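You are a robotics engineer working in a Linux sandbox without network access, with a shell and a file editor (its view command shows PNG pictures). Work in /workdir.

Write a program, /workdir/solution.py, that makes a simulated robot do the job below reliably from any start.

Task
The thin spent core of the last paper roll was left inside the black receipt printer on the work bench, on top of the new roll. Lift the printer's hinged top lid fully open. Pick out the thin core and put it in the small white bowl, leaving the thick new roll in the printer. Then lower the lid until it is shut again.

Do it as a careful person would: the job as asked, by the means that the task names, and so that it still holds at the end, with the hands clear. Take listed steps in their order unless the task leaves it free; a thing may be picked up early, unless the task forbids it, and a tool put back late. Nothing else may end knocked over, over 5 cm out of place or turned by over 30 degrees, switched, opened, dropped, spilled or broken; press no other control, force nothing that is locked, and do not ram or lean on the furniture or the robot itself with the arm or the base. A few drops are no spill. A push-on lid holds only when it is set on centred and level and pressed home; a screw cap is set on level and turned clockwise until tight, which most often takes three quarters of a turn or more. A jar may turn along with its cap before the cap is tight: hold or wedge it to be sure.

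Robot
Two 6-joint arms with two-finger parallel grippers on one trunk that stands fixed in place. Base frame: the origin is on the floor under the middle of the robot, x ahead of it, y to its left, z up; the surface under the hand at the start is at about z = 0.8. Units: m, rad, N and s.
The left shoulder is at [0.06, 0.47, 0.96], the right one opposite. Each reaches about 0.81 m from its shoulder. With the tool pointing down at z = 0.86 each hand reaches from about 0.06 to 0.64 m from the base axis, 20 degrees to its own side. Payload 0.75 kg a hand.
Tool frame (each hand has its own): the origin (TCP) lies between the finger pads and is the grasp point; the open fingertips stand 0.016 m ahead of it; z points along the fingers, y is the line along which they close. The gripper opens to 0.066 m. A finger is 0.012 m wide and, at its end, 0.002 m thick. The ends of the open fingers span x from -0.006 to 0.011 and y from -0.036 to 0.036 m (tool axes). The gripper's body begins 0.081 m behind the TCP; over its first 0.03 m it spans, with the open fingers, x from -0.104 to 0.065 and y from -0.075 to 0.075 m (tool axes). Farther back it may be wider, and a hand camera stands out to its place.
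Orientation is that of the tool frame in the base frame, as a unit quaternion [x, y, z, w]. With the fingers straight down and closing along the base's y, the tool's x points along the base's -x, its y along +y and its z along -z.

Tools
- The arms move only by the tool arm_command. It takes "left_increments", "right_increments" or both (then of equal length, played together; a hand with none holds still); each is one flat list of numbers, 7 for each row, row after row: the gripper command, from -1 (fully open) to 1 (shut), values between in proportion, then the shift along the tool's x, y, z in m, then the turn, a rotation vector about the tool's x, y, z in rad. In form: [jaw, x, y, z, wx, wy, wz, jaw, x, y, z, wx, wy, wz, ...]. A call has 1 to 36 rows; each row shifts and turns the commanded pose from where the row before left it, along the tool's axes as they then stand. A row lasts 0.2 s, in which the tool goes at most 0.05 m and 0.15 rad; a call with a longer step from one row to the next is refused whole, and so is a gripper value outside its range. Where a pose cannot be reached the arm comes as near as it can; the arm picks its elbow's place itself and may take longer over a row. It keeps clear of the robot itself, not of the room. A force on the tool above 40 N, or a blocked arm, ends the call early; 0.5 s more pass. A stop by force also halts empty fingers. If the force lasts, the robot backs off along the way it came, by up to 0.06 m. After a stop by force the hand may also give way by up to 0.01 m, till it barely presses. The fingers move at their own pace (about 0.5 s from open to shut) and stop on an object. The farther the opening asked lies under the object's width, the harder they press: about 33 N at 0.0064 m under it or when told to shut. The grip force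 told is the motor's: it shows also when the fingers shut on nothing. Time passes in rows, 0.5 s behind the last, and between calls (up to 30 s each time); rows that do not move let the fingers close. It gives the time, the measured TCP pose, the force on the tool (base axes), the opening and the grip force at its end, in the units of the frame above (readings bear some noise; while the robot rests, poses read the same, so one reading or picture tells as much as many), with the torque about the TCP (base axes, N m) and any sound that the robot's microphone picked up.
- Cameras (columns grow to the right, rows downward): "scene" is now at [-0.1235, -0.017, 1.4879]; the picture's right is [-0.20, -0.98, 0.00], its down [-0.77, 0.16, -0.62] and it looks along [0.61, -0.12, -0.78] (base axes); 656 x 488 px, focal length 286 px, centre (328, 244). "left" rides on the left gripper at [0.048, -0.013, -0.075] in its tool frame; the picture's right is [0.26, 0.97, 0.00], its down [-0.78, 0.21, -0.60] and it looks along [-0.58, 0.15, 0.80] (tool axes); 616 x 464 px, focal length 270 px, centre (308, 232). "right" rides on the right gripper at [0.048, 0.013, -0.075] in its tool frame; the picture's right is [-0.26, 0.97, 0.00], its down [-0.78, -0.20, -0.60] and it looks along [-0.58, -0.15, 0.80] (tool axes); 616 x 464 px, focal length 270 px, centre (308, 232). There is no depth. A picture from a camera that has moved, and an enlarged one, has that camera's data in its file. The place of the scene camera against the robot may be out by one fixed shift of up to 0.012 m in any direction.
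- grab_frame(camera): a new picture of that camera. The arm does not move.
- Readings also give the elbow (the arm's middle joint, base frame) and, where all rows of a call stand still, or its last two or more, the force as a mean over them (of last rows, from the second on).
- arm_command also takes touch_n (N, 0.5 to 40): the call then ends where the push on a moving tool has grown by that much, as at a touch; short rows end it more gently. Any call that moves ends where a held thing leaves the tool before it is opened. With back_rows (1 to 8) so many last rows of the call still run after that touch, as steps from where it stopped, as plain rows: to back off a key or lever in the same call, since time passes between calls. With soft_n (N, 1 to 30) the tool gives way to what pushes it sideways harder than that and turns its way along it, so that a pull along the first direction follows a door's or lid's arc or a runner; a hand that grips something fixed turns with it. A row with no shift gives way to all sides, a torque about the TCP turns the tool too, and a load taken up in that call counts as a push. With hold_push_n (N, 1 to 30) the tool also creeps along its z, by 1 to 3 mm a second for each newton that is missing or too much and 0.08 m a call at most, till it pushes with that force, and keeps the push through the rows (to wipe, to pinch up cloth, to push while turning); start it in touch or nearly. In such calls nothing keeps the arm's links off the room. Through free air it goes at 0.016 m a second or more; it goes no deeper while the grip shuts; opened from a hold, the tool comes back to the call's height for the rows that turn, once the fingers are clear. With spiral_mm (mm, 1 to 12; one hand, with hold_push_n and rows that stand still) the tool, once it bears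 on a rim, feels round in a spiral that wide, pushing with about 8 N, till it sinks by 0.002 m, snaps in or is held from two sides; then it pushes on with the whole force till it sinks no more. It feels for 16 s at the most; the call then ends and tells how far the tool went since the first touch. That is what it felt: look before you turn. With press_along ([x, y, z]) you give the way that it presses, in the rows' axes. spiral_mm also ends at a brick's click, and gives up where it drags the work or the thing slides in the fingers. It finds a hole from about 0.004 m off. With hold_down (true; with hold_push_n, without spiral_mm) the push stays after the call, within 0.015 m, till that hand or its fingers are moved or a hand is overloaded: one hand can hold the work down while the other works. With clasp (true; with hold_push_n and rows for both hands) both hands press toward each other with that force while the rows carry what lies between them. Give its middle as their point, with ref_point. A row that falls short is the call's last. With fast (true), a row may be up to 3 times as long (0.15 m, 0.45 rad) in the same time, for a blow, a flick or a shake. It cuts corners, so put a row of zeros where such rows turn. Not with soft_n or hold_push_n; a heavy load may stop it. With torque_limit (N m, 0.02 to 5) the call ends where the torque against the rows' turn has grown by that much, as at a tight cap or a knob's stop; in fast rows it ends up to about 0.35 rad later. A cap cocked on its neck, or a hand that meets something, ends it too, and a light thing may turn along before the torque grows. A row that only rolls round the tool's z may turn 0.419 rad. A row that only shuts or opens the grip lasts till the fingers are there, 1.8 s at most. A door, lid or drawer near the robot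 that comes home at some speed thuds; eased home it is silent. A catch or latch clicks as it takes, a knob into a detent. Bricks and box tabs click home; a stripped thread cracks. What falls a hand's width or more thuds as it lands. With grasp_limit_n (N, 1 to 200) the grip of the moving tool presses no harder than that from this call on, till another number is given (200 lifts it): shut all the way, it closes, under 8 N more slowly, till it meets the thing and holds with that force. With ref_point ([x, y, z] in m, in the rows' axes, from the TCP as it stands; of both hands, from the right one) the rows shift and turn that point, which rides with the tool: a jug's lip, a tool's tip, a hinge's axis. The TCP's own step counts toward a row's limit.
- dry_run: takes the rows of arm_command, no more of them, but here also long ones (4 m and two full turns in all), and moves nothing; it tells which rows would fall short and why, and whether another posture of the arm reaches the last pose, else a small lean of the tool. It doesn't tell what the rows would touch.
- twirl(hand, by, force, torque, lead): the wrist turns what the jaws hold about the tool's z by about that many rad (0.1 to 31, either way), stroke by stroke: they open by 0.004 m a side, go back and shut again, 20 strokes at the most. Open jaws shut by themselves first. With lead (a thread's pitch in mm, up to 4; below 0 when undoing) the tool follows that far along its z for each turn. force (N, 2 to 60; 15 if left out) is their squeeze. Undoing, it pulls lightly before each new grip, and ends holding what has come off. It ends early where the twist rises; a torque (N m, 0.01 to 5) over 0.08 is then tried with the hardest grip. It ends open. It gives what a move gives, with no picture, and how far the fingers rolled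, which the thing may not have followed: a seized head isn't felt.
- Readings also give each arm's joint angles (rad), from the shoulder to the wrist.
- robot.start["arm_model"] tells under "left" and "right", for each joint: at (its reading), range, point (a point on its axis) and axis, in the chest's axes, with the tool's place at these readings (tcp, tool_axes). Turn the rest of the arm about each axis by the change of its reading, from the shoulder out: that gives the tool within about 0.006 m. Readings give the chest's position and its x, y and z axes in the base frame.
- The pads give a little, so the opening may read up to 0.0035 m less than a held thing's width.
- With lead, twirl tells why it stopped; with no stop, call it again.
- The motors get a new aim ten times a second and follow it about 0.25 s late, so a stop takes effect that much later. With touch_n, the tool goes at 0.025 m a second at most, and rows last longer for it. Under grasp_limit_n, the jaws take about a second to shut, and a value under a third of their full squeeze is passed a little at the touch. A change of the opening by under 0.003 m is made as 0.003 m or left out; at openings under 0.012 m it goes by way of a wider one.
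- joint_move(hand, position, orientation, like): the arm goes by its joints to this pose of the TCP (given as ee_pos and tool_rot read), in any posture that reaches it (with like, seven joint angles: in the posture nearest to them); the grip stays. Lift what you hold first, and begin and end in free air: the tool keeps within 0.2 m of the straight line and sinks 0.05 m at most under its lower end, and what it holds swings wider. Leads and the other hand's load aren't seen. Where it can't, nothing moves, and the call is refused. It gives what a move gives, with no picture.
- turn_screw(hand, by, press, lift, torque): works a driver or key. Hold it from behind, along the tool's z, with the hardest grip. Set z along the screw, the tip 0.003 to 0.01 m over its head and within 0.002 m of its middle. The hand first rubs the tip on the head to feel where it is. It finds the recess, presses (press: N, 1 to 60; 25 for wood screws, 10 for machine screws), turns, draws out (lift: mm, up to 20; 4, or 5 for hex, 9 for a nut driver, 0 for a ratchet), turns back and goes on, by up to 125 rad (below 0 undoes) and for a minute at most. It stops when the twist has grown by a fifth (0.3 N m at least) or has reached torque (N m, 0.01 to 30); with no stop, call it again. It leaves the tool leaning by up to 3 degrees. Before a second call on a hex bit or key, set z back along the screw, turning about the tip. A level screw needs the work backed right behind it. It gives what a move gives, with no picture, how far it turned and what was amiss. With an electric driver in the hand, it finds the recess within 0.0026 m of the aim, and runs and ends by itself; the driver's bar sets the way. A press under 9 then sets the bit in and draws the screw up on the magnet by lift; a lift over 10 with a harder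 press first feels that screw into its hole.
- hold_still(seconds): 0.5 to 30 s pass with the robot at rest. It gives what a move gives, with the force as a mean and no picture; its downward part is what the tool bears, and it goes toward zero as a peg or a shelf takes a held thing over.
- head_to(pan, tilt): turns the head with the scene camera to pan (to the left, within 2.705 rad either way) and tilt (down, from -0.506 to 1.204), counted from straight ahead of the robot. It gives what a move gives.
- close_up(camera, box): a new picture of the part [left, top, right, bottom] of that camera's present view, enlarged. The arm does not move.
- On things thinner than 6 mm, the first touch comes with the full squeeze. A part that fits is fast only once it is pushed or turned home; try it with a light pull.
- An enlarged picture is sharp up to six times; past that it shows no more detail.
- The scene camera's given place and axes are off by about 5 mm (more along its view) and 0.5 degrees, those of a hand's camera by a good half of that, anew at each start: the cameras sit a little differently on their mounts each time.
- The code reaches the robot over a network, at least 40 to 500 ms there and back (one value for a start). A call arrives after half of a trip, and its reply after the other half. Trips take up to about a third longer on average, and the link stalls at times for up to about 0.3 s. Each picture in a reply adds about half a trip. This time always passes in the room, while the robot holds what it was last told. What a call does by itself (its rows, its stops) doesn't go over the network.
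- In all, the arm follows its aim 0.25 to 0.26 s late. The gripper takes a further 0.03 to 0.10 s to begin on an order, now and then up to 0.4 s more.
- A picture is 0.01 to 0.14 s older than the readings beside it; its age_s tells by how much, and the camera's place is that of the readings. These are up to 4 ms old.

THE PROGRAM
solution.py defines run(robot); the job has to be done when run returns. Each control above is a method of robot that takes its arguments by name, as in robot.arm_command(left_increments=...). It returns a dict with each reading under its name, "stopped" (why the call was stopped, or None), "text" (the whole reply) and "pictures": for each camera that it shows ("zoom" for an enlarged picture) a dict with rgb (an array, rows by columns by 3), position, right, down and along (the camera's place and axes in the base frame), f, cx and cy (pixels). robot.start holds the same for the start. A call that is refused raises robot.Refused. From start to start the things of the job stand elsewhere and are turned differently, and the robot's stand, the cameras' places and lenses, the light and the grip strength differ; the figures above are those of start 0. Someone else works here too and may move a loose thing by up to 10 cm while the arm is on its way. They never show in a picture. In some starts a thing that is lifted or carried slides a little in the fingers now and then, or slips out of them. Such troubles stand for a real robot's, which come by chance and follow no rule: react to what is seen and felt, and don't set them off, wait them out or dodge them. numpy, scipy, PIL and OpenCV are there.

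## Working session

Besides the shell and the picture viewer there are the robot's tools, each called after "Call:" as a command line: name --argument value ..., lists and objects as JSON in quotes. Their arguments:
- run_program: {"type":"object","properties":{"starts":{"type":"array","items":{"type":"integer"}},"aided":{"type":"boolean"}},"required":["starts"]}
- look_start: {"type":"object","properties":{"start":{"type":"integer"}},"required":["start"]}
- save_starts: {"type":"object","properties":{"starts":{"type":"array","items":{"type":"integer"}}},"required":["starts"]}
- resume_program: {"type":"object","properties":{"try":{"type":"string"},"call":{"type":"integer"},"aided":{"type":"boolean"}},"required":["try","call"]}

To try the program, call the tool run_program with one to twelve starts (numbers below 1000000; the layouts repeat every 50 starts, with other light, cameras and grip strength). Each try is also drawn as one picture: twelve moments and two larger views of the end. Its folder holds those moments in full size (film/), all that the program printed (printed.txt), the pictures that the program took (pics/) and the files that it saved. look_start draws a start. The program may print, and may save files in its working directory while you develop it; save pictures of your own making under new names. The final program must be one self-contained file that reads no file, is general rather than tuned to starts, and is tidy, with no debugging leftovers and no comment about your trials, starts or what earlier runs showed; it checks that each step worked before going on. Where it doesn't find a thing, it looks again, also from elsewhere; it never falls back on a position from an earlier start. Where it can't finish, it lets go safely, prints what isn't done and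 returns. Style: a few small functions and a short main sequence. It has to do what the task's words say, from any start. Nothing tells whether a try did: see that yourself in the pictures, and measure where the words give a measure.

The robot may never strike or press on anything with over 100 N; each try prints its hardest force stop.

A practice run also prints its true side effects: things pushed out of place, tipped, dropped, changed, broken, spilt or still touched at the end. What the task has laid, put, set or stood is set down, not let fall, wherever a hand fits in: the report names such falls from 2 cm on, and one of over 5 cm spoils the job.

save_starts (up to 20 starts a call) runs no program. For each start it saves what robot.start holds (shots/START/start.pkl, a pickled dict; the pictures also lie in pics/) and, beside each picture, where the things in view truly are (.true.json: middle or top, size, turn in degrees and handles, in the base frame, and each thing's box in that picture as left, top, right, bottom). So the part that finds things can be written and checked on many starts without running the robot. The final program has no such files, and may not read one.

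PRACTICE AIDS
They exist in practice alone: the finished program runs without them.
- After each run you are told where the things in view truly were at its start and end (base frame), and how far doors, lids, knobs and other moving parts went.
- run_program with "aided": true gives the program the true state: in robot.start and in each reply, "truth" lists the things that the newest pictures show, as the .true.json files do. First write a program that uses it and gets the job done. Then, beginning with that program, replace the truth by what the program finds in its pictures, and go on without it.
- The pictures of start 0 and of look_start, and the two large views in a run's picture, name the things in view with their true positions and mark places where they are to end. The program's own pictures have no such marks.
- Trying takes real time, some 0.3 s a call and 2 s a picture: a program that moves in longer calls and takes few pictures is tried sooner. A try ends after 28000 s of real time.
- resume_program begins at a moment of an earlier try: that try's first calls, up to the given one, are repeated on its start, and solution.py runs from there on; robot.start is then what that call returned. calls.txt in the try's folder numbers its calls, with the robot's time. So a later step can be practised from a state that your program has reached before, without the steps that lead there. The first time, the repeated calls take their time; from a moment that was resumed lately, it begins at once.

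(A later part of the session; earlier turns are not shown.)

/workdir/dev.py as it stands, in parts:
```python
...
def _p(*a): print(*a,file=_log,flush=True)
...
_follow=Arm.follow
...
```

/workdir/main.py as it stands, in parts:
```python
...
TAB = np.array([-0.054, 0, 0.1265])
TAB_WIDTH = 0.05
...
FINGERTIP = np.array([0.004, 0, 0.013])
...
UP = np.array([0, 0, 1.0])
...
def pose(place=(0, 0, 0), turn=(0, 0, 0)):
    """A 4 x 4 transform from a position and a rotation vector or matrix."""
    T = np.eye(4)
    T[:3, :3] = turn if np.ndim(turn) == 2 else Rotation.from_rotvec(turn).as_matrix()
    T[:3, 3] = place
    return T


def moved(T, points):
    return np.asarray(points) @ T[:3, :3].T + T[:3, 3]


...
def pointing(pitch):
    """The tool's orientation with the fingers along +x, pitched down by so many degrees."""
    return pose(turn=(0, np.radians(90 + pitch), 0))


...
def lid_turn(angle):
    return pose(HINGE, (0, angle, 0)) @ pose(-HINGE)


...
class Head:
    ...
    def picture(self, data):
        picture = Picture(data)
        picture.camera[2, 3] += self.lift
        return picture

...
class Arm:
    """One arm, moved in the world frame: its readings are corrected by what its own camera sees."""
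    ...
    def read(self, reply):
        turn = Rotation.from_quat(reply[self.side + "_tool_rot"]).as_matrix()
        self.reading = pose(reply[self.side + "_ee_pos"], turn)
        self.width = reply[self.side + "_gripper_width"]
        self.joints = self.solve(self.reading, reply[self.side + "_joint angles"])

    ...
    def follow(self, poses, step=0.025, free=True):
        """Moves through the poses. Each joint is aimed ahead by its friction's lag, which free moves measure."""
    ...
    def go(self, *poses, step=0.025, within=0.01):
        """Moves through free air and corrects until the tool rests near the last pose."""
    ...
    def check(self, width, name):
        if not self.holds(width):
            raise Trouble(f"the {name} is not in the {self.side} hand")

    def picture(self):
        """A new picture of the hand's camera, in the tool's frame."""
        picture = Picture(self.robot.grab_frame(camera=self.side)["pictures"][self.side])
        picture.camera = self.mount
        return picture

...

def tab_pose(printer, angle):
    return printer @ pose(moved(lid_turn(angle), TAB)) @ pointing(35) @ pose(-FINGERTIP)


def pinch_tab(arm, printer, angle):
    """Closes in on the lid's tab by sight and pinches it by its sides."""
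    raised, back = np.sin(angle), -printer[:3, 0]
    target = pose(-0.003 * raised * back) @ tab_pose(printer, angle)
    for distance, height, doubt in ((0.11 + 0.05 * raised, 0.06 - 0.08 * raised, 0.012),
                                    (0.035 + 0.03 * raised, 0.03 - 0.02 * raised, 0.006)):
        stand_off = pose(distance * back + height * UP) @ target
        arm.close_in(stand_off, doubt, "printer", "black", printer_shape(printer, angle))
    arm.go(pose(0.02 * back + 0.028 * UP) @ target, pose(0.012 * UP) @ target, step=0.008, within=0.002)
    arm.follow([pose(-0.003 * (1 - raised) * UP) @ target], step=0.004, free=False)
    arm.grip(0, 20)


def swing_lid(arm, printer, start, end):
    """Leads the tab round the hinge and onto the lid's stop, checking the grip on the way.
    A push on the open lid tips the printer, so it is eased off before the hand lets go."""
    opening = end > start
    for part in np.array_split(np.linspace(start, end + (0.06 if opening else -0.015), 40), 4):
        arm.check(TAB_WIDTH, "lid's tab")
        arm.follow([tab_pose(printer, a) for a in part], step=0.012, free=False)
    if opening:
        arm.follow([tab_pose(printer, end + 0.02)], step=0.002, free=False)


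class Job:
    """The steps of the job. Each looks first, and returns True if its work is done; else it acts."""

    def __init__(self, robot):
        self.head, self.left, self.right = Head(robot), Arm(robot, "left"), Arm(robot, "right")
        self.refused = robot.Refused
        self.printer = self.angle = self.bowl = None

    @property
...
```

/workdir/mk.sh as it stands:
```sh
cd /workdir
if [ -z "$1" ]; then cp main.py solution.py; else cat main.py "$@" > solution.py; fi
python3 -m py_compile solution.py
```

Call:
run_program --starts '[40,41,42,43,44,45,46,47,48,49]'

```text
start 40: the program ran to its end; ended at 164 s after 114 calls; force stops 0; side effects: none; picture: runs/034_start40/film.png
truly, at the start (base frame, m): receipt printer paper lid middle [0.474, 0.1, 0.912], turned to -0.0 degrees (shut 0.0, open 95.0); spent roll core middle [0.4, 0.1, 0.94], turned -90.0 degrees; small bowl middle [0.368, -0.162, 0.821], turned -121.0 degrees; receipt printer middle [0.45, 0.1, 0.861], turned -90.0 degrees; ribbon bracelet middle [0.525, 0.34, 0.811], turned -90.0 degrees; care card middle [0.535, -0.072, 0.801], turned -90.0 degrees
truly, at the end (base frame, m): receipt printer paper lid middle [0.476, 0.102, 0.912], turned to -0.0 degrees (shut 0.0, open 95.0); spent roll core middle [0.369, -0.159, 0.828], turned -91.0 degrees; small bowl middle [0.368, -0.161, 0.821], turned -120.0 degrees; ribbon bracelet middle [0.525, 0.34, 0.811], turned -90.0 degrees; corded bracelet middle [0.55, -0.39, 0.808], turned -90.0 degrees; sponge middle [0.55, 0.5, 0.816]; leather strap middle [0.515, -0.6, 0.802], turned -92.0 degrees; leather strap middle [0.57, -0.58, 0.802], turned -90.0 degrees; receipt printer middle [0.452, 0.102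, 0.861], turned -92.0 degrees
truly, parts that move: receipt printer paper lid turns from 0 (shut) to 95 (open) degrees: -0 at the start, -0 to 95 on the way, -0 at the end; burnishing wheel turns from 0 (shut) to 360 (open) degrees: -0 at the start, -0 to -0 on the way, -0 at the end; press ram slides from 0 (shut) to 30 (open) mm: 0 at the start, 0 to 0 on the way, 0 at the end; burnisher switch turns from 0 (shut) to 60 (open) degrees: 0 at the start, 0 to 0 on the way, 0 at the end; brown fob rivet slides from 0 (shut) to 3 (open) mm: 0 at the start, 0 to 0 on the way, 0 at the end; brown fob key ring turns from -120 (shut) to 120 (open) degrees: -0.1 at the start, -0.1 to -0.1 on the way, -0.1 at the end; teal fob rivet slides from 0 (shut) to 3 (open) mm: 0 at the start, 0 to 0 on the way, 0 at the end; teal fob key ring turns from -120 (shut) to 120 (open) degrees: -0.1 at the start, -0.1 to -0.1 on the way, -0.1 at the end
Trying again: the lid's tab is not in the left hand
Done: the core is in the bowl and the lid is shut.

start 41: the program ran to its end; ended at 173 s after 119 calls; force stops 0; side effects: none; picture: runs/034_start41/film.png
truly, at the start (base frame, m): receipt printer paper lid middle [0.524, 0.1, 0.912], turned to -0.0 degrees (shut 0.0, open 95.0); spent roll core middle [0.45, 0.1, 0.94], turned -90.0 degrees; small bowl middle [0.313, -0.102, 0.821], turned 131.0 degrees; receipt printer middle [0.5, 0.1, 0.861], turned -90.0 degrees
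truly, at the end (base frame, m): receipt printer paper lid middle [0.519, 0.099, 0.912], turned to -0.0 degrees (shut 0.0, open 95.0); spent roll core middle [0.312, -0.102, 0.828], turned -88.0 degrees; small bowl middle [0.313, -0.102, 0.821], turned 131.0 degrees; ribbon bracelet middle [0.575, 0.34, 0.811], turned -90.0 degrees; sponge middle [0.6, 0.5, 0.816]; corded bracelet middle [0.6, -0.39, 0.808], turned -90.0 degrees; leather strap middle [0.565, -0.6, 0.802], turned -92.0 degrees
truly, parts that move: receipt printer paper lid turns from 0 (shut) to 95 (open) degrees: -0 at the start, -0 to 95 on the way, -0 at the end; tag drawer slides from 0 (shut) to 320 (open) mm: 0 at the start, 0 to 0 on the way, 0 at the end; strap drawer slides from 0 (shut) to 320 (open) mm: 0 at the start, 0 to 0 on the way, 0 at the end; press ram slides from 0 (shut) to 30 (open) mm: 0 at the start, 0 to 0 on the way, 0 at the end; burnishing wheel turns from 0 (shut) to 360 (open) degrees: -0 at the start, -0 to -0 on the way, -0 at the end; brown fob rivet slides from 0 (shut) to 3 (open) mm: 0 at the start, 0 to 0 on the way, 0 at the end; brown fob key ring turns from -120 (shut) to 120 (open) degrees: -0.1 at the start, -0.1 to -0.1 on the way, -0.1 at the end; teal fob rivet slides from 0 (shut) to 3 (open) mm: 0 at the start, 0 to 0 on the way, 0 at the end
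Done: the core is in the bowl and the lid is shut.

start 42: the program ran to its end; ended at 166 s after 118 calls; force stops 0; side effects: none; picture: runs/034_start42/film.png
truly, at the start (base frame, m): receipt printer paper lid middle [0.474, 0.15, 0.912], turned to -0.0 degrees (shut 0.0, open 95.0); spent roll core middle [0.4, 0.15, 0.94], turned -90.0 degrees; small bowl middle [0.344, -0.189, 0.821], turned 74.0 degrees; receipt printer middle [0.45, 0.15, 0.861], turned -90.0 degrees; leather strap middle [0.515, -0.55, 0.802], turned -92.0 degrees; receipt printer cord middle [0.59, 0.126, 0.836]; corded bracelet middle [0.55, -0.34, 0.808], turned -90.0 degrees
truly, at the end (base frame, m): receipt printer paper lid middle [0.472, 0.152, 0.912], turned to -0.0 degrees (shut 0.0, open 95.0); spent roll core middle [0.345, -0.19, 0.828], turned -91.0 degrees; small bowl middle [0.344, -0.189, 0.821], turned 74.0 degrees; ribbon bracelet middle [0.525, 0.39, 0.811], turned -90.0 degrees; leather strap middle [0.515, -0.55, 0.802], turned -92.0 degrees; corded bracelet middle [0.55, -0.34, 0.808], turned -90.0 degrees; sponge middle [0.55, 0.55, 0.816]; receipt printer middle [0.448, 0.153, 0.861], turned -91.0 degrees; leather strap middle [0.57, -0.53, 0.802], turned -90.0 degrees
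truly, parts that move: receipt printer paper lid turns from 0 (shut) to 95 (open) degrees: -0 at the start, -0 to 95 on the way, -0 at the end; tool drawer slides from 0 (shut) to 320 (open) mm: 0 at the start, 0 to 0 on the way, 0 at the end; burnisher switch turns from 0 (shut) to 60 (open) degrees: 0 at the start, 0 to 0 on the way, 0 at the end; burnishing wheel turns from 0 (shut) to 360 (open) degrees: -0 at the start, -0 to -0 on the way, -0 at the end; brown fob rivet slides from 0 (shut) to 3 (open) mm: 0 at the start, 0 to 0 on the way, 0 at the end; brown fob key ring turns from -120 (shut) to 120 (open) degrees: -0.1 at the start, -0.1 to -0.1 on the way, -0.1 at the end; teal fob rivet slides from 0 (shut) to 3 (open) mm: 0 at the start, 0 to 0 on the way, 0 at the end; teal fob key ring turns from -120 (shut) to 120 (open) degrees: -0.1 at the start, -0.1 to -0.1 on the way, -0.1 at the end
Done: the core is in the bowl and the lid is shut.

start 43: the program ran to its end; ended at 171 s after 116 calls; force stops 0; side effects: none; picture: runs/034_start43/film.png
truly, at the start (base frame, m): receipt printer paper lid middle [0.474, 0.15, 0.912], turned to -0.0 degrees (shut 0.0, open 95.0); spent roll core middle [0.4, 0.15, 0.94], turned -90.0 degrees; small bowl middle [0.258, -0.052, 0.821], turned 86.0 degrees; receipt printer middle [0.45, 0.15, 0.861], turned -90.0 degrees; leather strap middle [0.515, -0.55, 0.802], turned -92.0 degrees; receipt printer cord middle [0.59, 0.126, 0.836]; corded bracelet middle [0.55, -0.34, 0.808], turned -90.0 degrees
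truly, at the end (base frame, m): receipt printer paper lid middle [0.467, 0.155, 0.912], turned to -0.0 degrees (shut 0.0, open 95.0); spent roll core middle [0.258, -0.053, 0.828], turned -92.0 degrees; small bowl middle [0.258, -0.052, 0.821], turned 86.0 degrees; ribbon bracelet middle [0.525, 0.39, 0.811], turned -90.0 degrees; leather strap middle [0.515, -0.55, 0.802], turned -92.0 degrees; sponge middle [0.55, 0.55, 0.816]; corded bracelet middle [0.55, -0.34, 0.808], turned -90.0 degrees; receipt printer middle [0.444, 0.155, 0.861], turned -89.0 degrees; leather strap middle [0.57, -0.53, 0.802], turned -90.0 degrees; box lid middle [0.642, 0.36, 0.832], turned -86.0 degrees
truly, parts that move: receipt printer paper lid turns from 0 (shut) to 95 (open) degrees: -0 at the start, -0 to 95 on the way, -0 at the end; press ram slides from 0 (shut) to 30 (open) mm: 0 at the start, 0 to 0 on the way, 0 at the end; brown fob rivet slides from 0 (shut) to 3 (open) mm: 0 at the start, 0 to 0 on the way, 0 at the end; brown fob key ring turns from -120 (shut) to 120 (open) degrees: -0.1 at the start, -0.1 to -0.1 on the way, -0.1 at the end; teal fob rivet slides from 0 (shut) to 3 (open) mm: 0 at the start, 0 to 0 on the way, 0 at the end; teal fob key ring turns from -120 (shut) to 120 (open) degrees: -0.1 at the start, -0.1 to -0.1 on the way, -0.1 at the end
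Done: the core is in the bowl and the lid is shut.

start 44: the program ran to its end; ended at 195 s after 121 calls; force stops 0; side effects: none; picture: runs/034_start44/film.png
truly, at the start (base frame, m): receipt printer paper lid middle [0.474, 0.15, 0.912], turned to -0.0 degrees (shut 0.0, open 95.0); spent roll core middle [0.4, 0.15, 0.94], turned -90.0 degrees; small bowl middle [0.4, -0.164, 0.821], turned 47.0 degrees; receipt printer middle [0.45, 0.15, 0.861], turned -90.0 degrees; leather strap middle [0.515, -0.55, 0.802], turned -92.0 degrees; corded bracelet middle [0.55, -0.34, 0.808], turned -90.0 degrees
truly, at the end (base frame, m): receipt printer paper lid middle [0.473, 0.16, 0.912], turned to -0.0 degrees (shut 0.0, open 95.0); spent roll core middle [0.399, -0.165, 0.828], turned -93.0 degrees; small bowl middle [0.4, -0.164, 0.821], turned 47.0 degrees; ribbon bracelet middle [0.525, 0.39, 0.811], turned -90.0 degrees; receipt printer middle [0.449, 0.161, 0.861], turned -91.0 degrees; leather strap middle [0.515, -0.55, 0.802], turned -92.0 degrees; sponge middle [0.55, 0.55, 0.816]; corded bracelet middle [0.55, -0.34, 0.808], turned -90.0 degrees; leather strap middle [0.57, -0.53, 0.802], turned -90.0 degrees
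truly, parts that move: receipt printer paper lid turns from 0 (shut) to 95 (open) degrees: -0 at the start, -0 to 95 on the way, -0 at the end; brown fob key ring turns from -120 (shut) to 120 (open) degrees: -0.1 at the start, -0.1 to -0.1 on the way, -0.1 at the end; teal fob key ring turns from -120 (shut) to 120 (open) degrees: -0.1 at the start, -0.1 to -0.1 on the way, -0.1 at the end; tool drawer slides from 0 (shut) to 320 (open) mm: 0 at the start, 0 to 0 on the way, 0 at the end; burnisher switch turns from 0 (shut) to 60 (open) degrees: 0 at the start, 0 to 0 on the way, 0 at the end; burnishing wheel turns from 0 (shut) to 360 (open) degrees: -0 at the start, -0 to -0 on the way, -0 at the end; press ram slides from 0 (shut) to 30 (open) mm: 0 at the start, 0 to 0 on the way, 0 at the end; brown fob rivet slides from 0 (shut) to 3 (open) mm: 0 at the start, 0 to 0 on the way, 0 at the end
Done: the core is in the bowl and the lid is shut.

start 45: the program ran to its end; ended at 185 s after 118 calls; force stops 0; side effects: none; picture: runs/034_start45/film.png
truly, at the start (base frame, m): receipt printer paper lid middle [0.474, 0.15, 0.912], turned to -0.0 degrees (shut 0.0, open 95.0); spent roll core middle [0.4, 0.15, 0.94], turned -90.0 degrees; small bowl middle [0.447, -0.194, 0.821], turned 26.0 degrees; receipt printer middle [0.45, 0.15, 0.861], turned -90.0 degrees; leather strap middle [0.515, -0.55, 0.802], turned -92.0 degrees; receipt printer cord middle [0.59, 0.126, 0.836]; corded bracelet middle [0.55, -0.34, 0.808], turned -90.0 degrees
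truly, at the end (base frame, m): receipt printer paper lid middle [0.471, 0.153, 0.912], turned to -0.0 degrees (shut 0.0, open 95.0); spent roll core middle [0.446, -0.196, 0.828], turned -90.0 degrees; small bowl middle [0.447, -0.194, 0.821], turned 26.0 degrees; ribbon bracelet middle [0.525, 0.39, 0.811], turned -90.0 degrees; sponge middle [0.55, 0.55, 0.816]; leather strap middle [0.515, -0.55, 0.802], turned -92.0 degrees; corded bracelet middle [0.55, -0.34, 0.808], turned -90.0 degrees; receipt printer middle [0.447, 0.153, 0.861], turned -90.0 degrees; leather strap middle [0.57, -0.53, 0.802], turned -90.0 degrees; box lid middle [0.642, 0.36, 0.832], turned -86.0 degrees
truly, parts that move: receipt printer paper lid turns from 0 (shut) to 95 (open) degrees: -0 at the start, -0 to 95 on the way, -0 at the end; tool drawer slides from 0 (shut) to 320 (open) mm: 0 at the start, 0 to 0 on the way, 0 at the end; burnisher switch turns from 0 (shut) to 60 (open) degrees: 0 at the start, 0 to 0 on the way, 0 at the end; burnishing wheel turns from 0 (shut) to 360 (open) degrees: -0 at the start, -0 to -0 on the way, -0 at the end; brown fob rivet slides from 0 (shut) to 3 (open) mm: 0 at the start, 0 to 0 on the way, 0 at the end; brown fob key ring turns from -120 (shut) to 120 (open) degrees: -0.1 at the start, -0.1 to -0.1 on the way, -0.1 at the end; teal fob rivet slides from 0 (shut) to 3 (open) mm: 0 at the start, 0 to 0 on the way, 0 at the end; teal fob key ring turns from -120 (shut) to 120 (open) degrees: -0.1 at the start, -0.1 to -0.1 on the way, -0.1 at the end
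Done: the core is in the bowl and the lid is shut.

start 46: the program ran to its end; ended at 244 s after 163 calls; force stops 0; side effects: none; picture: runs/034_start46/film.png
truly, at the start (base frame, m): receipt printer paper lid middle [0.524, 0.2, 0.912], turned to -0.0 degrees (shut 0.0, open 95.0); spent roll core middle [0.45, 0.2, 0.94], turned -90.0 degrees; small bowl middle [0.408, -0.151, 0.821], turned -160.0 degrees; receipt printer middle [0.5, 0.2, 0.861], turned -90.0 degrees; leather strap middle [0.565, -0.5, 0.802], turned -92.0 degrees
truly, at the end (base frame, m): receipt printer paper lid middle [0.522, 0.201, 0.912], turned to -0.0 degrees (shut 0.0, open 95.0); spent roll core middle [0.409, -0.149, 0.828], turned 94.0 degrees; small bowl middle [0.408, -0.15, 0.821], turned -160.0 degrees; receipt printer middle [0.499, 0.201, 0.861], turned -90.0 degrees; ribbon bracelet middle [0.575, 0.44, 0.811], turned -90.0 degrees; leather strap middle [0.565, -0.5, 0.802], turned -92.0 degrees; leather strap middle [0.62, -0.48, 0.802], turned -90.0 degrees; corded bracelet middle [0.6, -0.29, 0.808], turned -90.0 degrees
truly, parts that move: receipt printer paper lid turns from 0 (shut) to 95 (open) degrees: -0 at the start, -0 to 95 on the way, -0 at the end; tag drawer slides from 0 (shut) to 320 (open) mm: 0 at the start, 0 to 0 on the way, 0 at the end; strap drawer slides from 0 (shut) to 320 (open) mm: 0 at the start, 0 to 0 on the way, 0 at the end; brown fob key ring turns from -120 (shut) to 120 (open) degrees: -0.1 at the start, -0.1 to -0.1 on the way, -0.1 at the end; brown fob rivet slides from 0 (shut) to 3 (open) mm: 0 at the start, 0 to 0 on the way, 0 at the end; teal fob key ring turns from -120 (shut) to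 120 (open) degrees: -0.1 at the start, -0.1 to -0.1 on the way, -0.1 at the end; teal fob rivet slides from 0 (shut) to 3 (open) mm: 0 at the start, 0 to 0 on the way, 0 at the end; tool drawer slides from 0 (shut) to 320 (open) mm: 0 at the start, 0 to 0 on the way, 0 at the end
Done: the core is in the bowl and the lid is shut.

start 47: the program ran to its end; ended at 205 s after 117 calls; force stops 0; side effects: none; picture: runs/034_start47/film.png
truly, at the start (base frame, m): receipt printer paper lid middle [0.524, 0.1, 0.912], turned to -0.0 degrees (shut 0.0, open 95.0); spent roll core middle [0.45, 0.1, 0.94], turned -90.0 degrees; small bowl middle [0.319, -0.2, 0.821], turned 73.0 degrees; receipt printer middle [0.5, 0.1, 0.861], turned -90.0 degrees
truly, at the end (base frame, m): receipt printer paper lid middle [0.524, 0.099, 0.912], turned to -0.0 degrees (shut 0.0, open 95.0); spent roll core middle [0.32, -0.2, 0.828], turned -88.0 degrees; small bowl middle [0.319, -0.2, 0.821], turned 72.0 degrees; ribbon bracelet middle [0.575, 0.34, 0.811], turned -90.0 degrees; sponge middle [0.6, 0.5, 0.816]; corded bracelet middle [0.6, -0.39, 0.808], turned -90.0 degrees; leather strap middle [0.565, -0.6, 0.802], turned -92.0 degrees
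truly, parts that move: receipt printer paper lid turns from 0 (shut) to 95 (open) degrees: -0 at the start, -0 to 95 on the way, -0 at the end; tag drawer slides from 0 (shut) to 320 (open) mm: 0 at the start, 0 to 0 on the way, 0 at the end; strap drawer slides from 0 (shut) to 320 (open) mm: 0 at the start, 0 to 0 on the way, 0 at the end; burnishing wheel turns from 0 (shut) to 360 (open) degrees: -0 at the start, -0 to -0 on the way, -0 at the end; tool drawer slides from 0 (shut) to 320 (open) mm: 0 at the start, 0 to 0 on the way, 0 at the end; burnisher switch turns from 0 (shut) to 60 (open) degrees: 0 at the start, 0 to 0 on the way, 0 at the end; press ram slides from 0 (shut) to 30 (open) mm: 0 at the start, 0 to 0 on the way, 0 at the end; brown fob rivet slides from 0 (shut) to 3 (open) mm: 0 at the start, 0 to 0 on the way, 0 at the end
Trying again: the lid's tab is not in the left hand
Done: the core is in the bowl and the lid is shut.

start 48: the program ran to its end; ended at 164 s after 112 calls; force stops 0; side effects: none; picture: runs/034_start48/film.png
truly, at the start (base frame, m): receipt printer paper lid middle [0.524, 0.1, 0.912], turned to -0.0 degrees (shut 0.0, open 95.0); spent roll core middle [0.45, 0.1, 0.94], turned -90.0 degrees; small bowl middle [0.423, -0.091, 0.821], turned 4.0 degrees; receipt printer middle [0.5, 0.1, 0.861], turned -90.0 degrees
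truly, at the end (base frame, m): receipt printer paper lid middle [0.519, 0.104, 0.912], turned to -0.0 degrees (shut 0.0, open 95.0); spent roll core middle [0.424, -0.091, 0.828], turned -91.0 degrees; small bowl middle [0.423, -0.091, 0.821], turned 4.0 degrees; ribbon bracelet middle [0.575, 0.34, 0.811], turned -90.0 degrees; sponge middle [0.6, 0.5, 0.816]; corded bracelet middle [0.6, -0.39, 0.808], turned -90.0 degrees; leather strap middle [0.565, -0.6, 0.802], turned -92.0 degrees
truly, parts that move: receipt printer paper lid turns from 0 (shut) to 95 (open) degrees: -0 at the start, -0 to 94.9 on the way, -0 at the end; strap drawer slides from 0 (shut) to 320 (open) mm: 0 at the start, 0 to 0 on the way, 0 at the end; tag drawer slides from 0 (shut) to 320 (open) mm: 0 at the start, 0 to 0 on the way, 0 at the end; press ram slides from 0 (shut) to 30 (open) mm: 0 at the start, 0 to 0 on the way, 0 at the end; brown fob rivet slides from 0 (shut) to 3 (open) mm: 0 at the start, 0 to 0 on the way, 0 at the end; brown fob key ring turns from -120 (shut) to 120 (open) degrees: -0.1 at the start, -0.1 to -0.1 on the way, -0.1 at the end; teal fob rivet slides from 0 (shut) to 3 (open) mm: 0 at the start, 0 to 0 on the way, 0 at the end; teal fob key ring turns from -120 (shut) to 120 (open) degrees: -0.1 at the start, -0.1 to -0.1 on the way, -0.1 at the end
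Done: the core is in the bowl and the lid is shut.

start 49: the program ran to its end; ended at 169 s after 118 calls; force stops 0; side effects: none; picture: runs/034_start49/film.png
truly, at the start (base frame, m): receipt printer paper lid middle [0.474, 0.1, 0.912], turned to -0.0 degrees (shut 0.0, open 95.0); spent roll core middle [0.4, 0.1, 0.94], turned -90.0 degrees; small bowl middle [0.42, -0.263, 0.821], turned -13.0 degrees; receipt printer middle [0.45, 0.1, 0.861], turned -90.0 degrees; ribbon bracelet middle [0.525, 0.34, 0.811], turned -90.0 degrees; receipt printer cord middle [0.59, 0.076, 0.836]; care card middle [0.535, -0.072, 0.801], turned -90.0 degrees
truly, at the end (base frame, m): receipt printer paper lid middle [0.473, 0.098, 0.912], turned to -0.0 degrees (shut 0.0, open 95.0); spent roll core middle [0.42, -0.262, 0.828], turned -88.0 degrees; small bowl middle [0.42, -0.263, 0.821], turned -13.0 degrees; ribbon bracelet middle [0.525, 0.34, 0.811], turned -90.0 degrees; sponge middle [0.55, 0.5, 0.816]; corded bracelet middle [0.55, -0.39, 0.808], turned -90.0 degrees; leather strap middle [0.515, -0.6, 0.802], turned -92.0 degrees; leather strap middle [0.57, -0.58, 0.802], turned -90.0 degrees; receipt printer middle [0.45, 0.098, 0.861], turned -89.0 degrees
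truly, parts that move: receipt printer paper lid turns from 0 (shut) to 95 (open) degrees: -0 at the start, -0 to 94.8 on the way, -0 at the end; tool drawer slides from 0 (shut) to 320 (open) mm: 0 at the start, 0 to 0 on the way, 0 at the end; burnisher switch turns from 0 (shut) to 60 (open) degrees: 0 at the start, 0 to 0 on the way, 0 at the end; burnishing wheel turns from 0 (shut) to 360 (open) degrees: -0 at the start, -0 to -0 on the way, -0 at the end; brown fob rivet slides from 0 (shut) to 3 (open) mm: 0 at the start, 0 to 0 on the way, 0 at the end; brown fob key ring turns from -120 (shut) to 120 (open) degrees: -0.1 at the start, -0.1 to -0.1 on the way, -0.1 at the end; teal fob rivet slides from 0 (shut) to 3 (open) mm: 0 at the start, 0 to 0 on the way, 0 at the end; teal fob key ring turns from -120 (shut) to 120 (open) degrees: -0.1 at the start, -0.1 to -0.1 on the way, -0.1 at the end
Done: the core is in the bowl and the lid is shut.
```

```bash
cd /workdir && cp main.py main_v8.py; for s in 40 47; do tail -32 runs/034_start$s/calls.txt | awk '{printf "%s:%s:%s ", $1,$2,substr($4,1,5)}'; echo; ls runs/034_start$s/pics/*left.png | xargs -n1 basename | tr '\n' ' '; echo; done
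cat > probe.py <<'E'
def run(robot):
    s = robot.start
    print('stopped:', s['stopped'], '| w', s['left_gripper_width'], s['left_ee_pos'], s['left_force'])
    print([l for l in s['text'].split('\n') if 'heard' in l or 'sound' in l])
    r = robot.grab_frame(camera='left')
    r = robot.grab_frame(camera='scene')
    print([(t['name'][-9:], t['centre'], t.get('now')) for t in r['truth'] if 'printer' in t['name']])
E
cp probe.py solution.py
```

```text
83:116.6:grab_ 84:117.0:grab_ 85:117.3:close 86:117.7:close 87:118.1:close 88:118.4:grab_ 89:119.0:close 90:124.1:arm_c 91:124.2:grab_ 92:127.5:arm_c 93:127.7:grab_ 94:132.3:arm_c 95:134.0:arm_c 96:134.2:grab_ 97:137.9:arm_c 98:139.0:arm_c 99:140.4:arm_c 100:142.1:arm_c 101:142.9:arm_c 102:145.8:arm_c 103:146.7:arm_c 104:149.8:arm_c 105:150.7:arm_c 106:154.2:arm_c 107:155.1:arm_c 108:155.9:arm_c 109:157.3:arm_c 110:159.6:arm_c 111:162.7:arm_c 112:162.9:grab_ 113:163.3:grab_ 114:163.8:close 
000_left.png 003_left.png 039_left.png 041_left.png 045_left.png 067_left.png 107_left.png 110_left.png 113_left.png 133_left.png 
86:145.6:arm_c 87:148.5:arm_c 88:152.2:arm_c 89:152.8:grab_ 90:153.5:grab_ 91:154.3:close 92:155.1:close 93:155.9:close 94:156.6:grab_ 95:157.6:close 96:163.6:arm_c 97:164.1:grab_ 98:169.2:arm_c 99:171.0:arm_c 100:171.4:grab_ 101:175.7:arm_c 102:177.4:arm_c 103:179.8:arm_c 104:180.9:arm_c 105:184.1:arm_c 106:185.3:arm_c 107:188.4:arm_c 108:189.6:arm_c 109:192.9:arm_c 110:194.0:arm_c 111:195.1:arm_c 112:196.8:arm_c 113:199.6:arm_c 114:203.0:arm_c 115:203.4:grab_ 116:204.2:grab_ 117:205.0:close 
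000_left.png 003_left.png 046_left.png 049_left.png 052_left.png 074_left.png 116_left.png 120_left.png 138_left.png 
```

Call:
resume_program --try "034_start40" --call 100 --aided true

```text
start 40: the program ran to its end; ended at 143 s after 2 calls; force stops 0; side effects: printer lid is still touched; picture: runs/035_start40/film.png
truly, at the start (base frame, m): receipt printer paper lid middle [0.474, 0.1, 0.912], turned to -0.0 degrees (shut 0.0, open 95.0); spent roll core middle [0.4, 0.1, 0.94], turned -90.0 degrees; small bowl middle [0.368, -0.162, 0.821], turned -121.0 degrees; receipt printer middle [0.45, 0.1, 0.861], turned -90.0 degrees; ribbon bracelet middle [0.525, 0.34, 0.811], turned -90.0 degrees; care card middle [0.535, -0.072, 0.801], turned -90.0 degrees
truly, at the end (base frame, m): receipt printer paper lid middle [0.562, 0.099, 0.972], turned to 93.7 degrees (shut 0.0, open 95.0); spent roll core middle [0.369, -0.159, 0.828], turned -91.0 degrees; small bowl middle [0.368, -0.161, 0.821], turned -120.0 degrees; till roll middle [0.468, 0.105, 0.846], turned -92.0 degrees; receipt printer middle [0.452, 0.102, 0.861], turned -92.0 degrees; braided bracelet middle [0.75, 0.075, 0.813], turned -90.0 degrees; velvet tray middle [0.75, 0.12, 0.811], turned -90.0 degrees; care card middle [0.535, -0.072, 0.801], turned -90.0 degrees; box lid middle [0.642, 0.31, 0.832], turned -86.0 degrees; ink pad middle [0.69, -0.1, 0.808], turned -90.0 degrees; ribbon bracelet middle [0.525, 0.34, 0.811], turned -90.0 degrees; rubber stamp middle [0.84, -0.045, 0.839], turned -90.0 degrees; punching board middle [0.87, 0.12, 0.806], turned -89.0 degrees; corded bracelet middle [0.55, -0.39, 0.808], turned -90.0 degrees; leather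 key fob middle [0.55, -0.209, 0.803], turned -90.0 degrees; leather key fob middle [0.615, -0.209, 0.803], turned -90.0 degrees
truly, parts that move: receipt printer paper lid turns from 0 (shut) to 95 (open) degrees: -0 at the start, -0 to 95 on the way, 93.7 at the end; tag drawer slides from 0 (shut) to 320 (open) mm: 0 at the start, 0 to 0 on the way, 0 at the end; strap drawer slides from 0 (shut) to 320 (open) mm: 0 at the start, 0 to 0 on the way, 0 at the end; burnishing wheel turns from 0 (shut) to 360 (open) degrees: -0 at the start, -0 to -0 on the way, -0 at the end; press ram slides from 0 (shut) to 30 (open) mm: 0 at the start, 0 to 0 on the way, 0 at the end
stopped: None | w 0.0496 [0.5744, 0.0876, 1.0636] [8.4, -10.4, 2.8]
[]
[('paper lid', [0.562, 0.099, 0.972], 93.7), ('t printer', [0.452, 0.102, 0.861], None)]
```

Call:
resume_program --try "034_start40" --call 102 --aided true

```text
start 40: the program ran to its end; ended at 146 s after 2 calls; force stops 0; side effects: printer lid is still touched; picture: runs/036_start40/film.png
truly, at the start (base frame, m): receipt printer paper lid middle [0.474, 0.1, 0.912], turned to -0.0 degrees (shut 0.0, open 95.0); spent roll core middle [0.4, 0.1, 0.94], turned -90.0 degrees; small bowl middle [0.368, -0.162, 0.821], turned -121.0 degrees; receipt printer middle [0.45, 0.1, 0.861], turned -90.0 degrees; ribbon bracelet middle [0.525, 0.34, 0.811], turned -90.0 degrees; care card middle [0.535, -0.072, 0.801], turned -90.0 degrees
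truly, at the end (base frame, m): receipt printer paper lid middle [0.533, 0.1, 0.972], turned to 70.5 degrees (shut 0.0, open 95.0); spent roll core middle [0.369, -0.159, 0.828], turned -91.0 degrees; small bowl middle [0.368, -0.161, 0.821], turned -120.0 degrees; till roll middle [0.468, 0.105, 0.846], turned -92.0 degrees; receipt printer middle [0.452, 0.102, 0.861], turned -92.0 degrees; care card middle [0.535, -0.072, 0.801], turned -90.0 degrees; box lid middle [0.642, 0.31, 0.832], turned -86.0 degrees; braided bracelet middle [0.75, 0.075, 0.813], turned -90.0 degrees; velvet tray middle [0.75, 0.12, 0.811], turned -90.0 degrees; ribbon bracelet middle [0.525, 0.34, 0.811], turned -90.0 degrees; ink pad middle [0.69, -0.1, 0.808], turned -90.0 degrees; corded bracelet middle [0.55, -0.39, 0.808], turned -90.0 degrees; leather strap middle [0.515, -0.6, 0.802], turned -92.0 degrees; leather key fob middle [0.55, -0.209, 0.803], turned -90.0 degrees; leather key fob middle [0.615, -0.209, 0.803], turned -90.0 degrees; rubber stamp middle [0.84, -0.045, 0.839], turned -90.0 degrees
truly, parts that move: receipt printer paper lid turns from 0 (shut) to 95 (open) degrees: -0 at the start, -0 to 93.7 on the way, 70.5 at the end
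stopped: None | w 0.0496 [0.5139, 0.0889, 1.0652] [13.6, -16.3, 4.2]
[]
[('paper lid', [0.533, 0.1, 0.972], 70.5), ('t printer', [0.452, 0.102, 0.861], None)]
```

Call:
resume_program --try "034_start40" --call 104 --aided true

```text
start 40: the program ran to its end; ended at 150 s after 2 calls; force stops 0; side effects: printer lid is still touched; picture: runs/037_start40/film.png
truly, at the start (base frame, m): receipt printer paper lid middle [0.474, 0.1, 0.912], turned to -0.0 degrees (shut 0.0, open 95.0); spent roll core middle [0.4, 0.1, 0.94], turned -90.0 degrees; small bowl middle [0.368, -0.162, 0.821], turned -121.0 degrees; receipt printer middle [0.45, 0.1, 0.861], turned -90.0 degrees; ribbon bracelet middle [0.525, 0.34, 0.811], turned -90.0 degrees; care card middle [0.535, -0.072, 0.801], turned -90.0 degrees
truly, at the end (base frame, m): receipt printer paper lid middle [0.504, 0.101, 0.96], turned to 45.2 degrees (shut 0.0, open 95.0); spent roll core middle [0.369, -0.159, 0.828], turned -91.0 degrees; small bowl middle [0.368, -0.161, 0.821], turned -120.0 degrees; receipt printer middle [0.452, 0.102, 0.861], turned -92.0 degrees; till roll middle [0.468, 0.105, 0.846], turned -92.0 degrees; receipt printer plug middle [0.649, 0.1, 0.821], turned -90.0 degrees; care card middle [0.535, -0.072, 0.801], turned -90.0 degrees; ribbon bracelet middle [0.525, 0.34, 0.811], turned -90.0 degrees; box lid middle [0.642, 0.31, 0.832], turned -86.0 degrees; gift box middle [0.642, 0.31, 0.816], turned -86.0 degrees; braided bracelet middle [0.75, 0.075, 0.813], turned -90.0 degrees; velvet tray middle [0.75, 0.12, 0.811], turned -90.0 degrees; ink pad middle [0.69, -0.1, 0.808], turned -90.0 degrees; corded bracelet middle [0.55, -0.39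, 0.808], turned -90.0 degrees; leather key fob middle [0.55, -0.209, 0.803], turned -90.0 degrees; leather strap middle [0.515, -0.6, 0.802], turned -92.0 degrees
truly, parts that move: receipt printer paper lid turns from 0 (shut) to 95 (open) degrees: -0 at the start, -0 to 93.7 on the way, 45.2 at the end
stopped: None | w 0.0496 [0.4538, 0.0904, 1.0406] [11.2, -15.4, 0.7]
[]
[('paper lid', [0.504, 0.101, 0.96], 45.2), ('t printer', [0.452, 0.102, 0.861], None), ('nter plug', [0.649, 0.1, 0.821], None)]
```

Call:
resume_program --try "034_start40" --call 106 --aided true

```text
start 40: the program ran to its end; ended at 155 s after 2 calls; force stops 0; side effects: none; picture: runs/038_start40/film.png
truly, at the start (base frame, m): receipt printer paper lid middle [0.474, 0.1, 0.912], turned to -0.0 degrees (shut 0.0, open 95.0); spent roll core middle [0.4, 0.1, 0.94], turned -90.0 degrees; small bowl middle [0.368, -0.162, 0.821], turned -121.0 degrees; receipt printer middle [0.45, 0.1, 0.861], turned -90.0 degrees; ribbon bracelet middle [0.525, 0.34, 0.811], turned -90.0 degrees; care card middle [0.535, -0.072, 0.801], turned -90.0 degrees
truly, at the end (base frame, m): receipt printer paper lid middle [0.476, 0.102, 0.912], turned to -0.0 degrees (shut 0.0, open 95.0); spent roll core middle [0.369, -0.159, 0.828], turned -91.0 degrees; small bowl middle [0.368, -0.161, 0.821], turned -120.0 degrees; receipt printer middle [0.452, 0.102, 0.861], turned -92.0 degrees; receipt printer plug middle [0.649, 0.1, 0.821], turned -90.0 degrees; care card middle [0.535, -0.072, 0.801], turned -90.0 degrees; ribbon bracelet middle [0.525, 0.34, 0.811], turned -90.0 degrees; box lid middle [0.642, 0.31, 0.832], turned -86.0 degrees; gift box middle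 [0.642, 0.31, 0.816], turned -86.0 degrees; ink pad middle [0.69, -0.1, 0.808], turned -90.0 degrees; braided bracelet middle [0.75, 0.075, 0.813], turned -90.0 degrees; velvet tray middle [0.75, 0.12, 0.811], turned -90.0 degrees; leather key fob middle [0.55, -0.209, 0.803], turned -90.0 degrees; corded bracelet middle [0.55, -0.39, 0.808], turned -90.0 degrees; leather strap middle [0.515, -0.6, 0.802], turned -92.0 degrees; leather key fob middle [0.615, -0.209, 0.803], turned -90.0 degrees
truly, parts that move: receipt printer paper lid turns from 0 (shut) to 95 (open) degrees: -0 at the start, -0 to 93.7 on the way, -0 at the end
stopped: stopped in row 11 (left hand): the held thing left the tool; the commanded pose is now the measured one | w 0.0083 [0.4068, 0.0915, 0.9946] [-2.2, 4.6, -1.4]
['heard: click']
[('paper lid', [0.476, 0.102, 0.912], -0.0), ('t printer', [0.452, 0.102, 0.861], None), ('nter plug', [0.649, 0.1, 0.821], None)]
```

```bash
cd /workdir && python3 - <<'E'
import glob
from PIL import Image, ImageDraw
fs=[sorted(glob.glob(f'runs/0{n}_start40/pics/*left.png'))[-1] for n in (35,36,37,38)]
W=Image.new('RGB',(616*2,464*2))
for i,f in enumerate(fs):
    im=Image.open(f).convert('RGB').point(lambda v:255*(v/255)**.6); ImageDraw.Draw(im).text((5,5),f,fill=(255,0,0)); W.paste(im,((i%2)*616,(i//2)*464))
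W.save('v/a.png')
E
```

```text
(no output)
```

View /workdir/v/a.png

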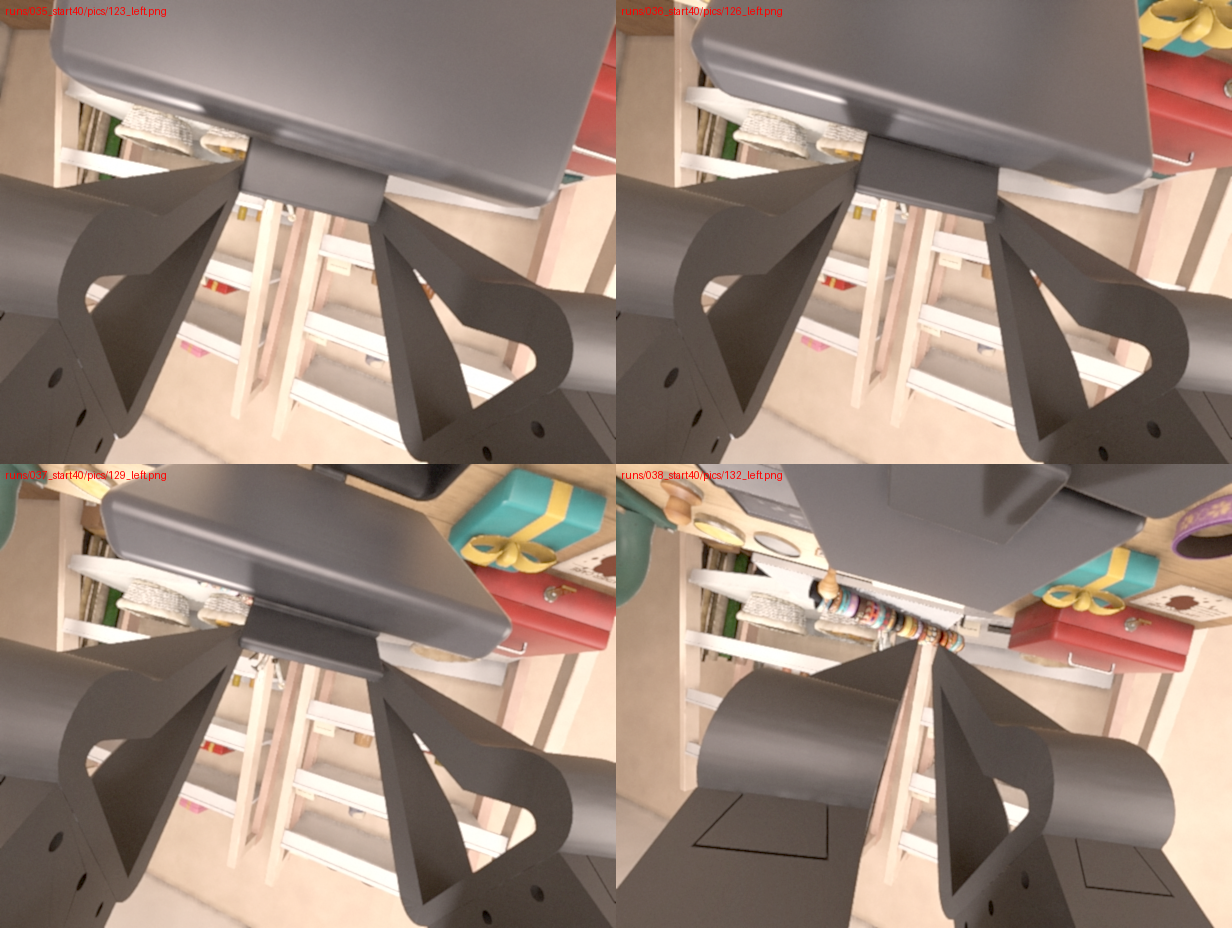

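```bash
cd /workdir; python3 - <<'E'
s=open('main.py').read()
old=s[s.index('def tab_pose'):s.index('def pinch_tab')]
s=s.replace(old,'''def tab_pose(printer, angle, inward=0):
    return printer @ pose(moved(lid_turn(angle), TAB + (inward, 0, 0))) @ pointing(35) @ pose(-FINGERTIP)


''')
s=s.replace("arm.follow([pose(-0.003 * (1 - raised) * UP) @ target], step=0.004, free=False)","arm.follow([pose(-0.003 * UP) @ target], step=0.004, free=False)")
old=s[s.index('def swing_lid'):s.index('class Job')]
s=s.replace(old,'''def swing_lid(arm, printer, start, end):
    """Leads the tab round the hinge and onto the lid's stop, checking the grip on the way.
    Going down, the hand bears toward the hinge, so that it does not pull off the tab's end.
    A push on the open lid tips the printer, so it is eased off before the hand lets go."""
    beyond, inward = (0.06, 0) if end > start else (-0.015, 0.006)
    for part in np.array_split(np.linspace(start, end + beyond, 40), 4):
        arm.check(TAB_WIDTH, "lid's tab")
        arm.follow([tab_pose(printer, a, inward) for a in part], step=0.012, free=False)
    if end > start:
        arm.follow([tab_pose(printer, end + 0.02)], step=0.002, free=False)


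''')
open('main.py','w').write(s)
E
cat > watch3.py <<'E'
_k = [0]
def _follow4(self, poses, *a, **k):
    r = _follow(self, poses, *a, **k); f = _sys._getframe(1).f_code.co_name
    if f in ('swing_lid', 'pinch_tab'):
        self.robot.grab_frame(camera='scene')
        pic = self.picture(); _k[0] += 1
        cv2.imwrite(f'sw{_k[0]:02d}.png', (255*(pic.rgb[60:300, 190:450, ::-1]/255.)**.55).astype(np.uint8))
        _p('SW', _k[0], f[:5], 'lid', _T.get('receipt printer paper lid'), 'printer', _T.get('receipt printer')[:2], 'err', ((self.tool-poses[-1])[:3,3]*1000).round(1), 'w', self.width)
    return r
Arm.follow = _follow4
E
bash mk.sh dev.py watch3.py
```

```text
(no output)
```

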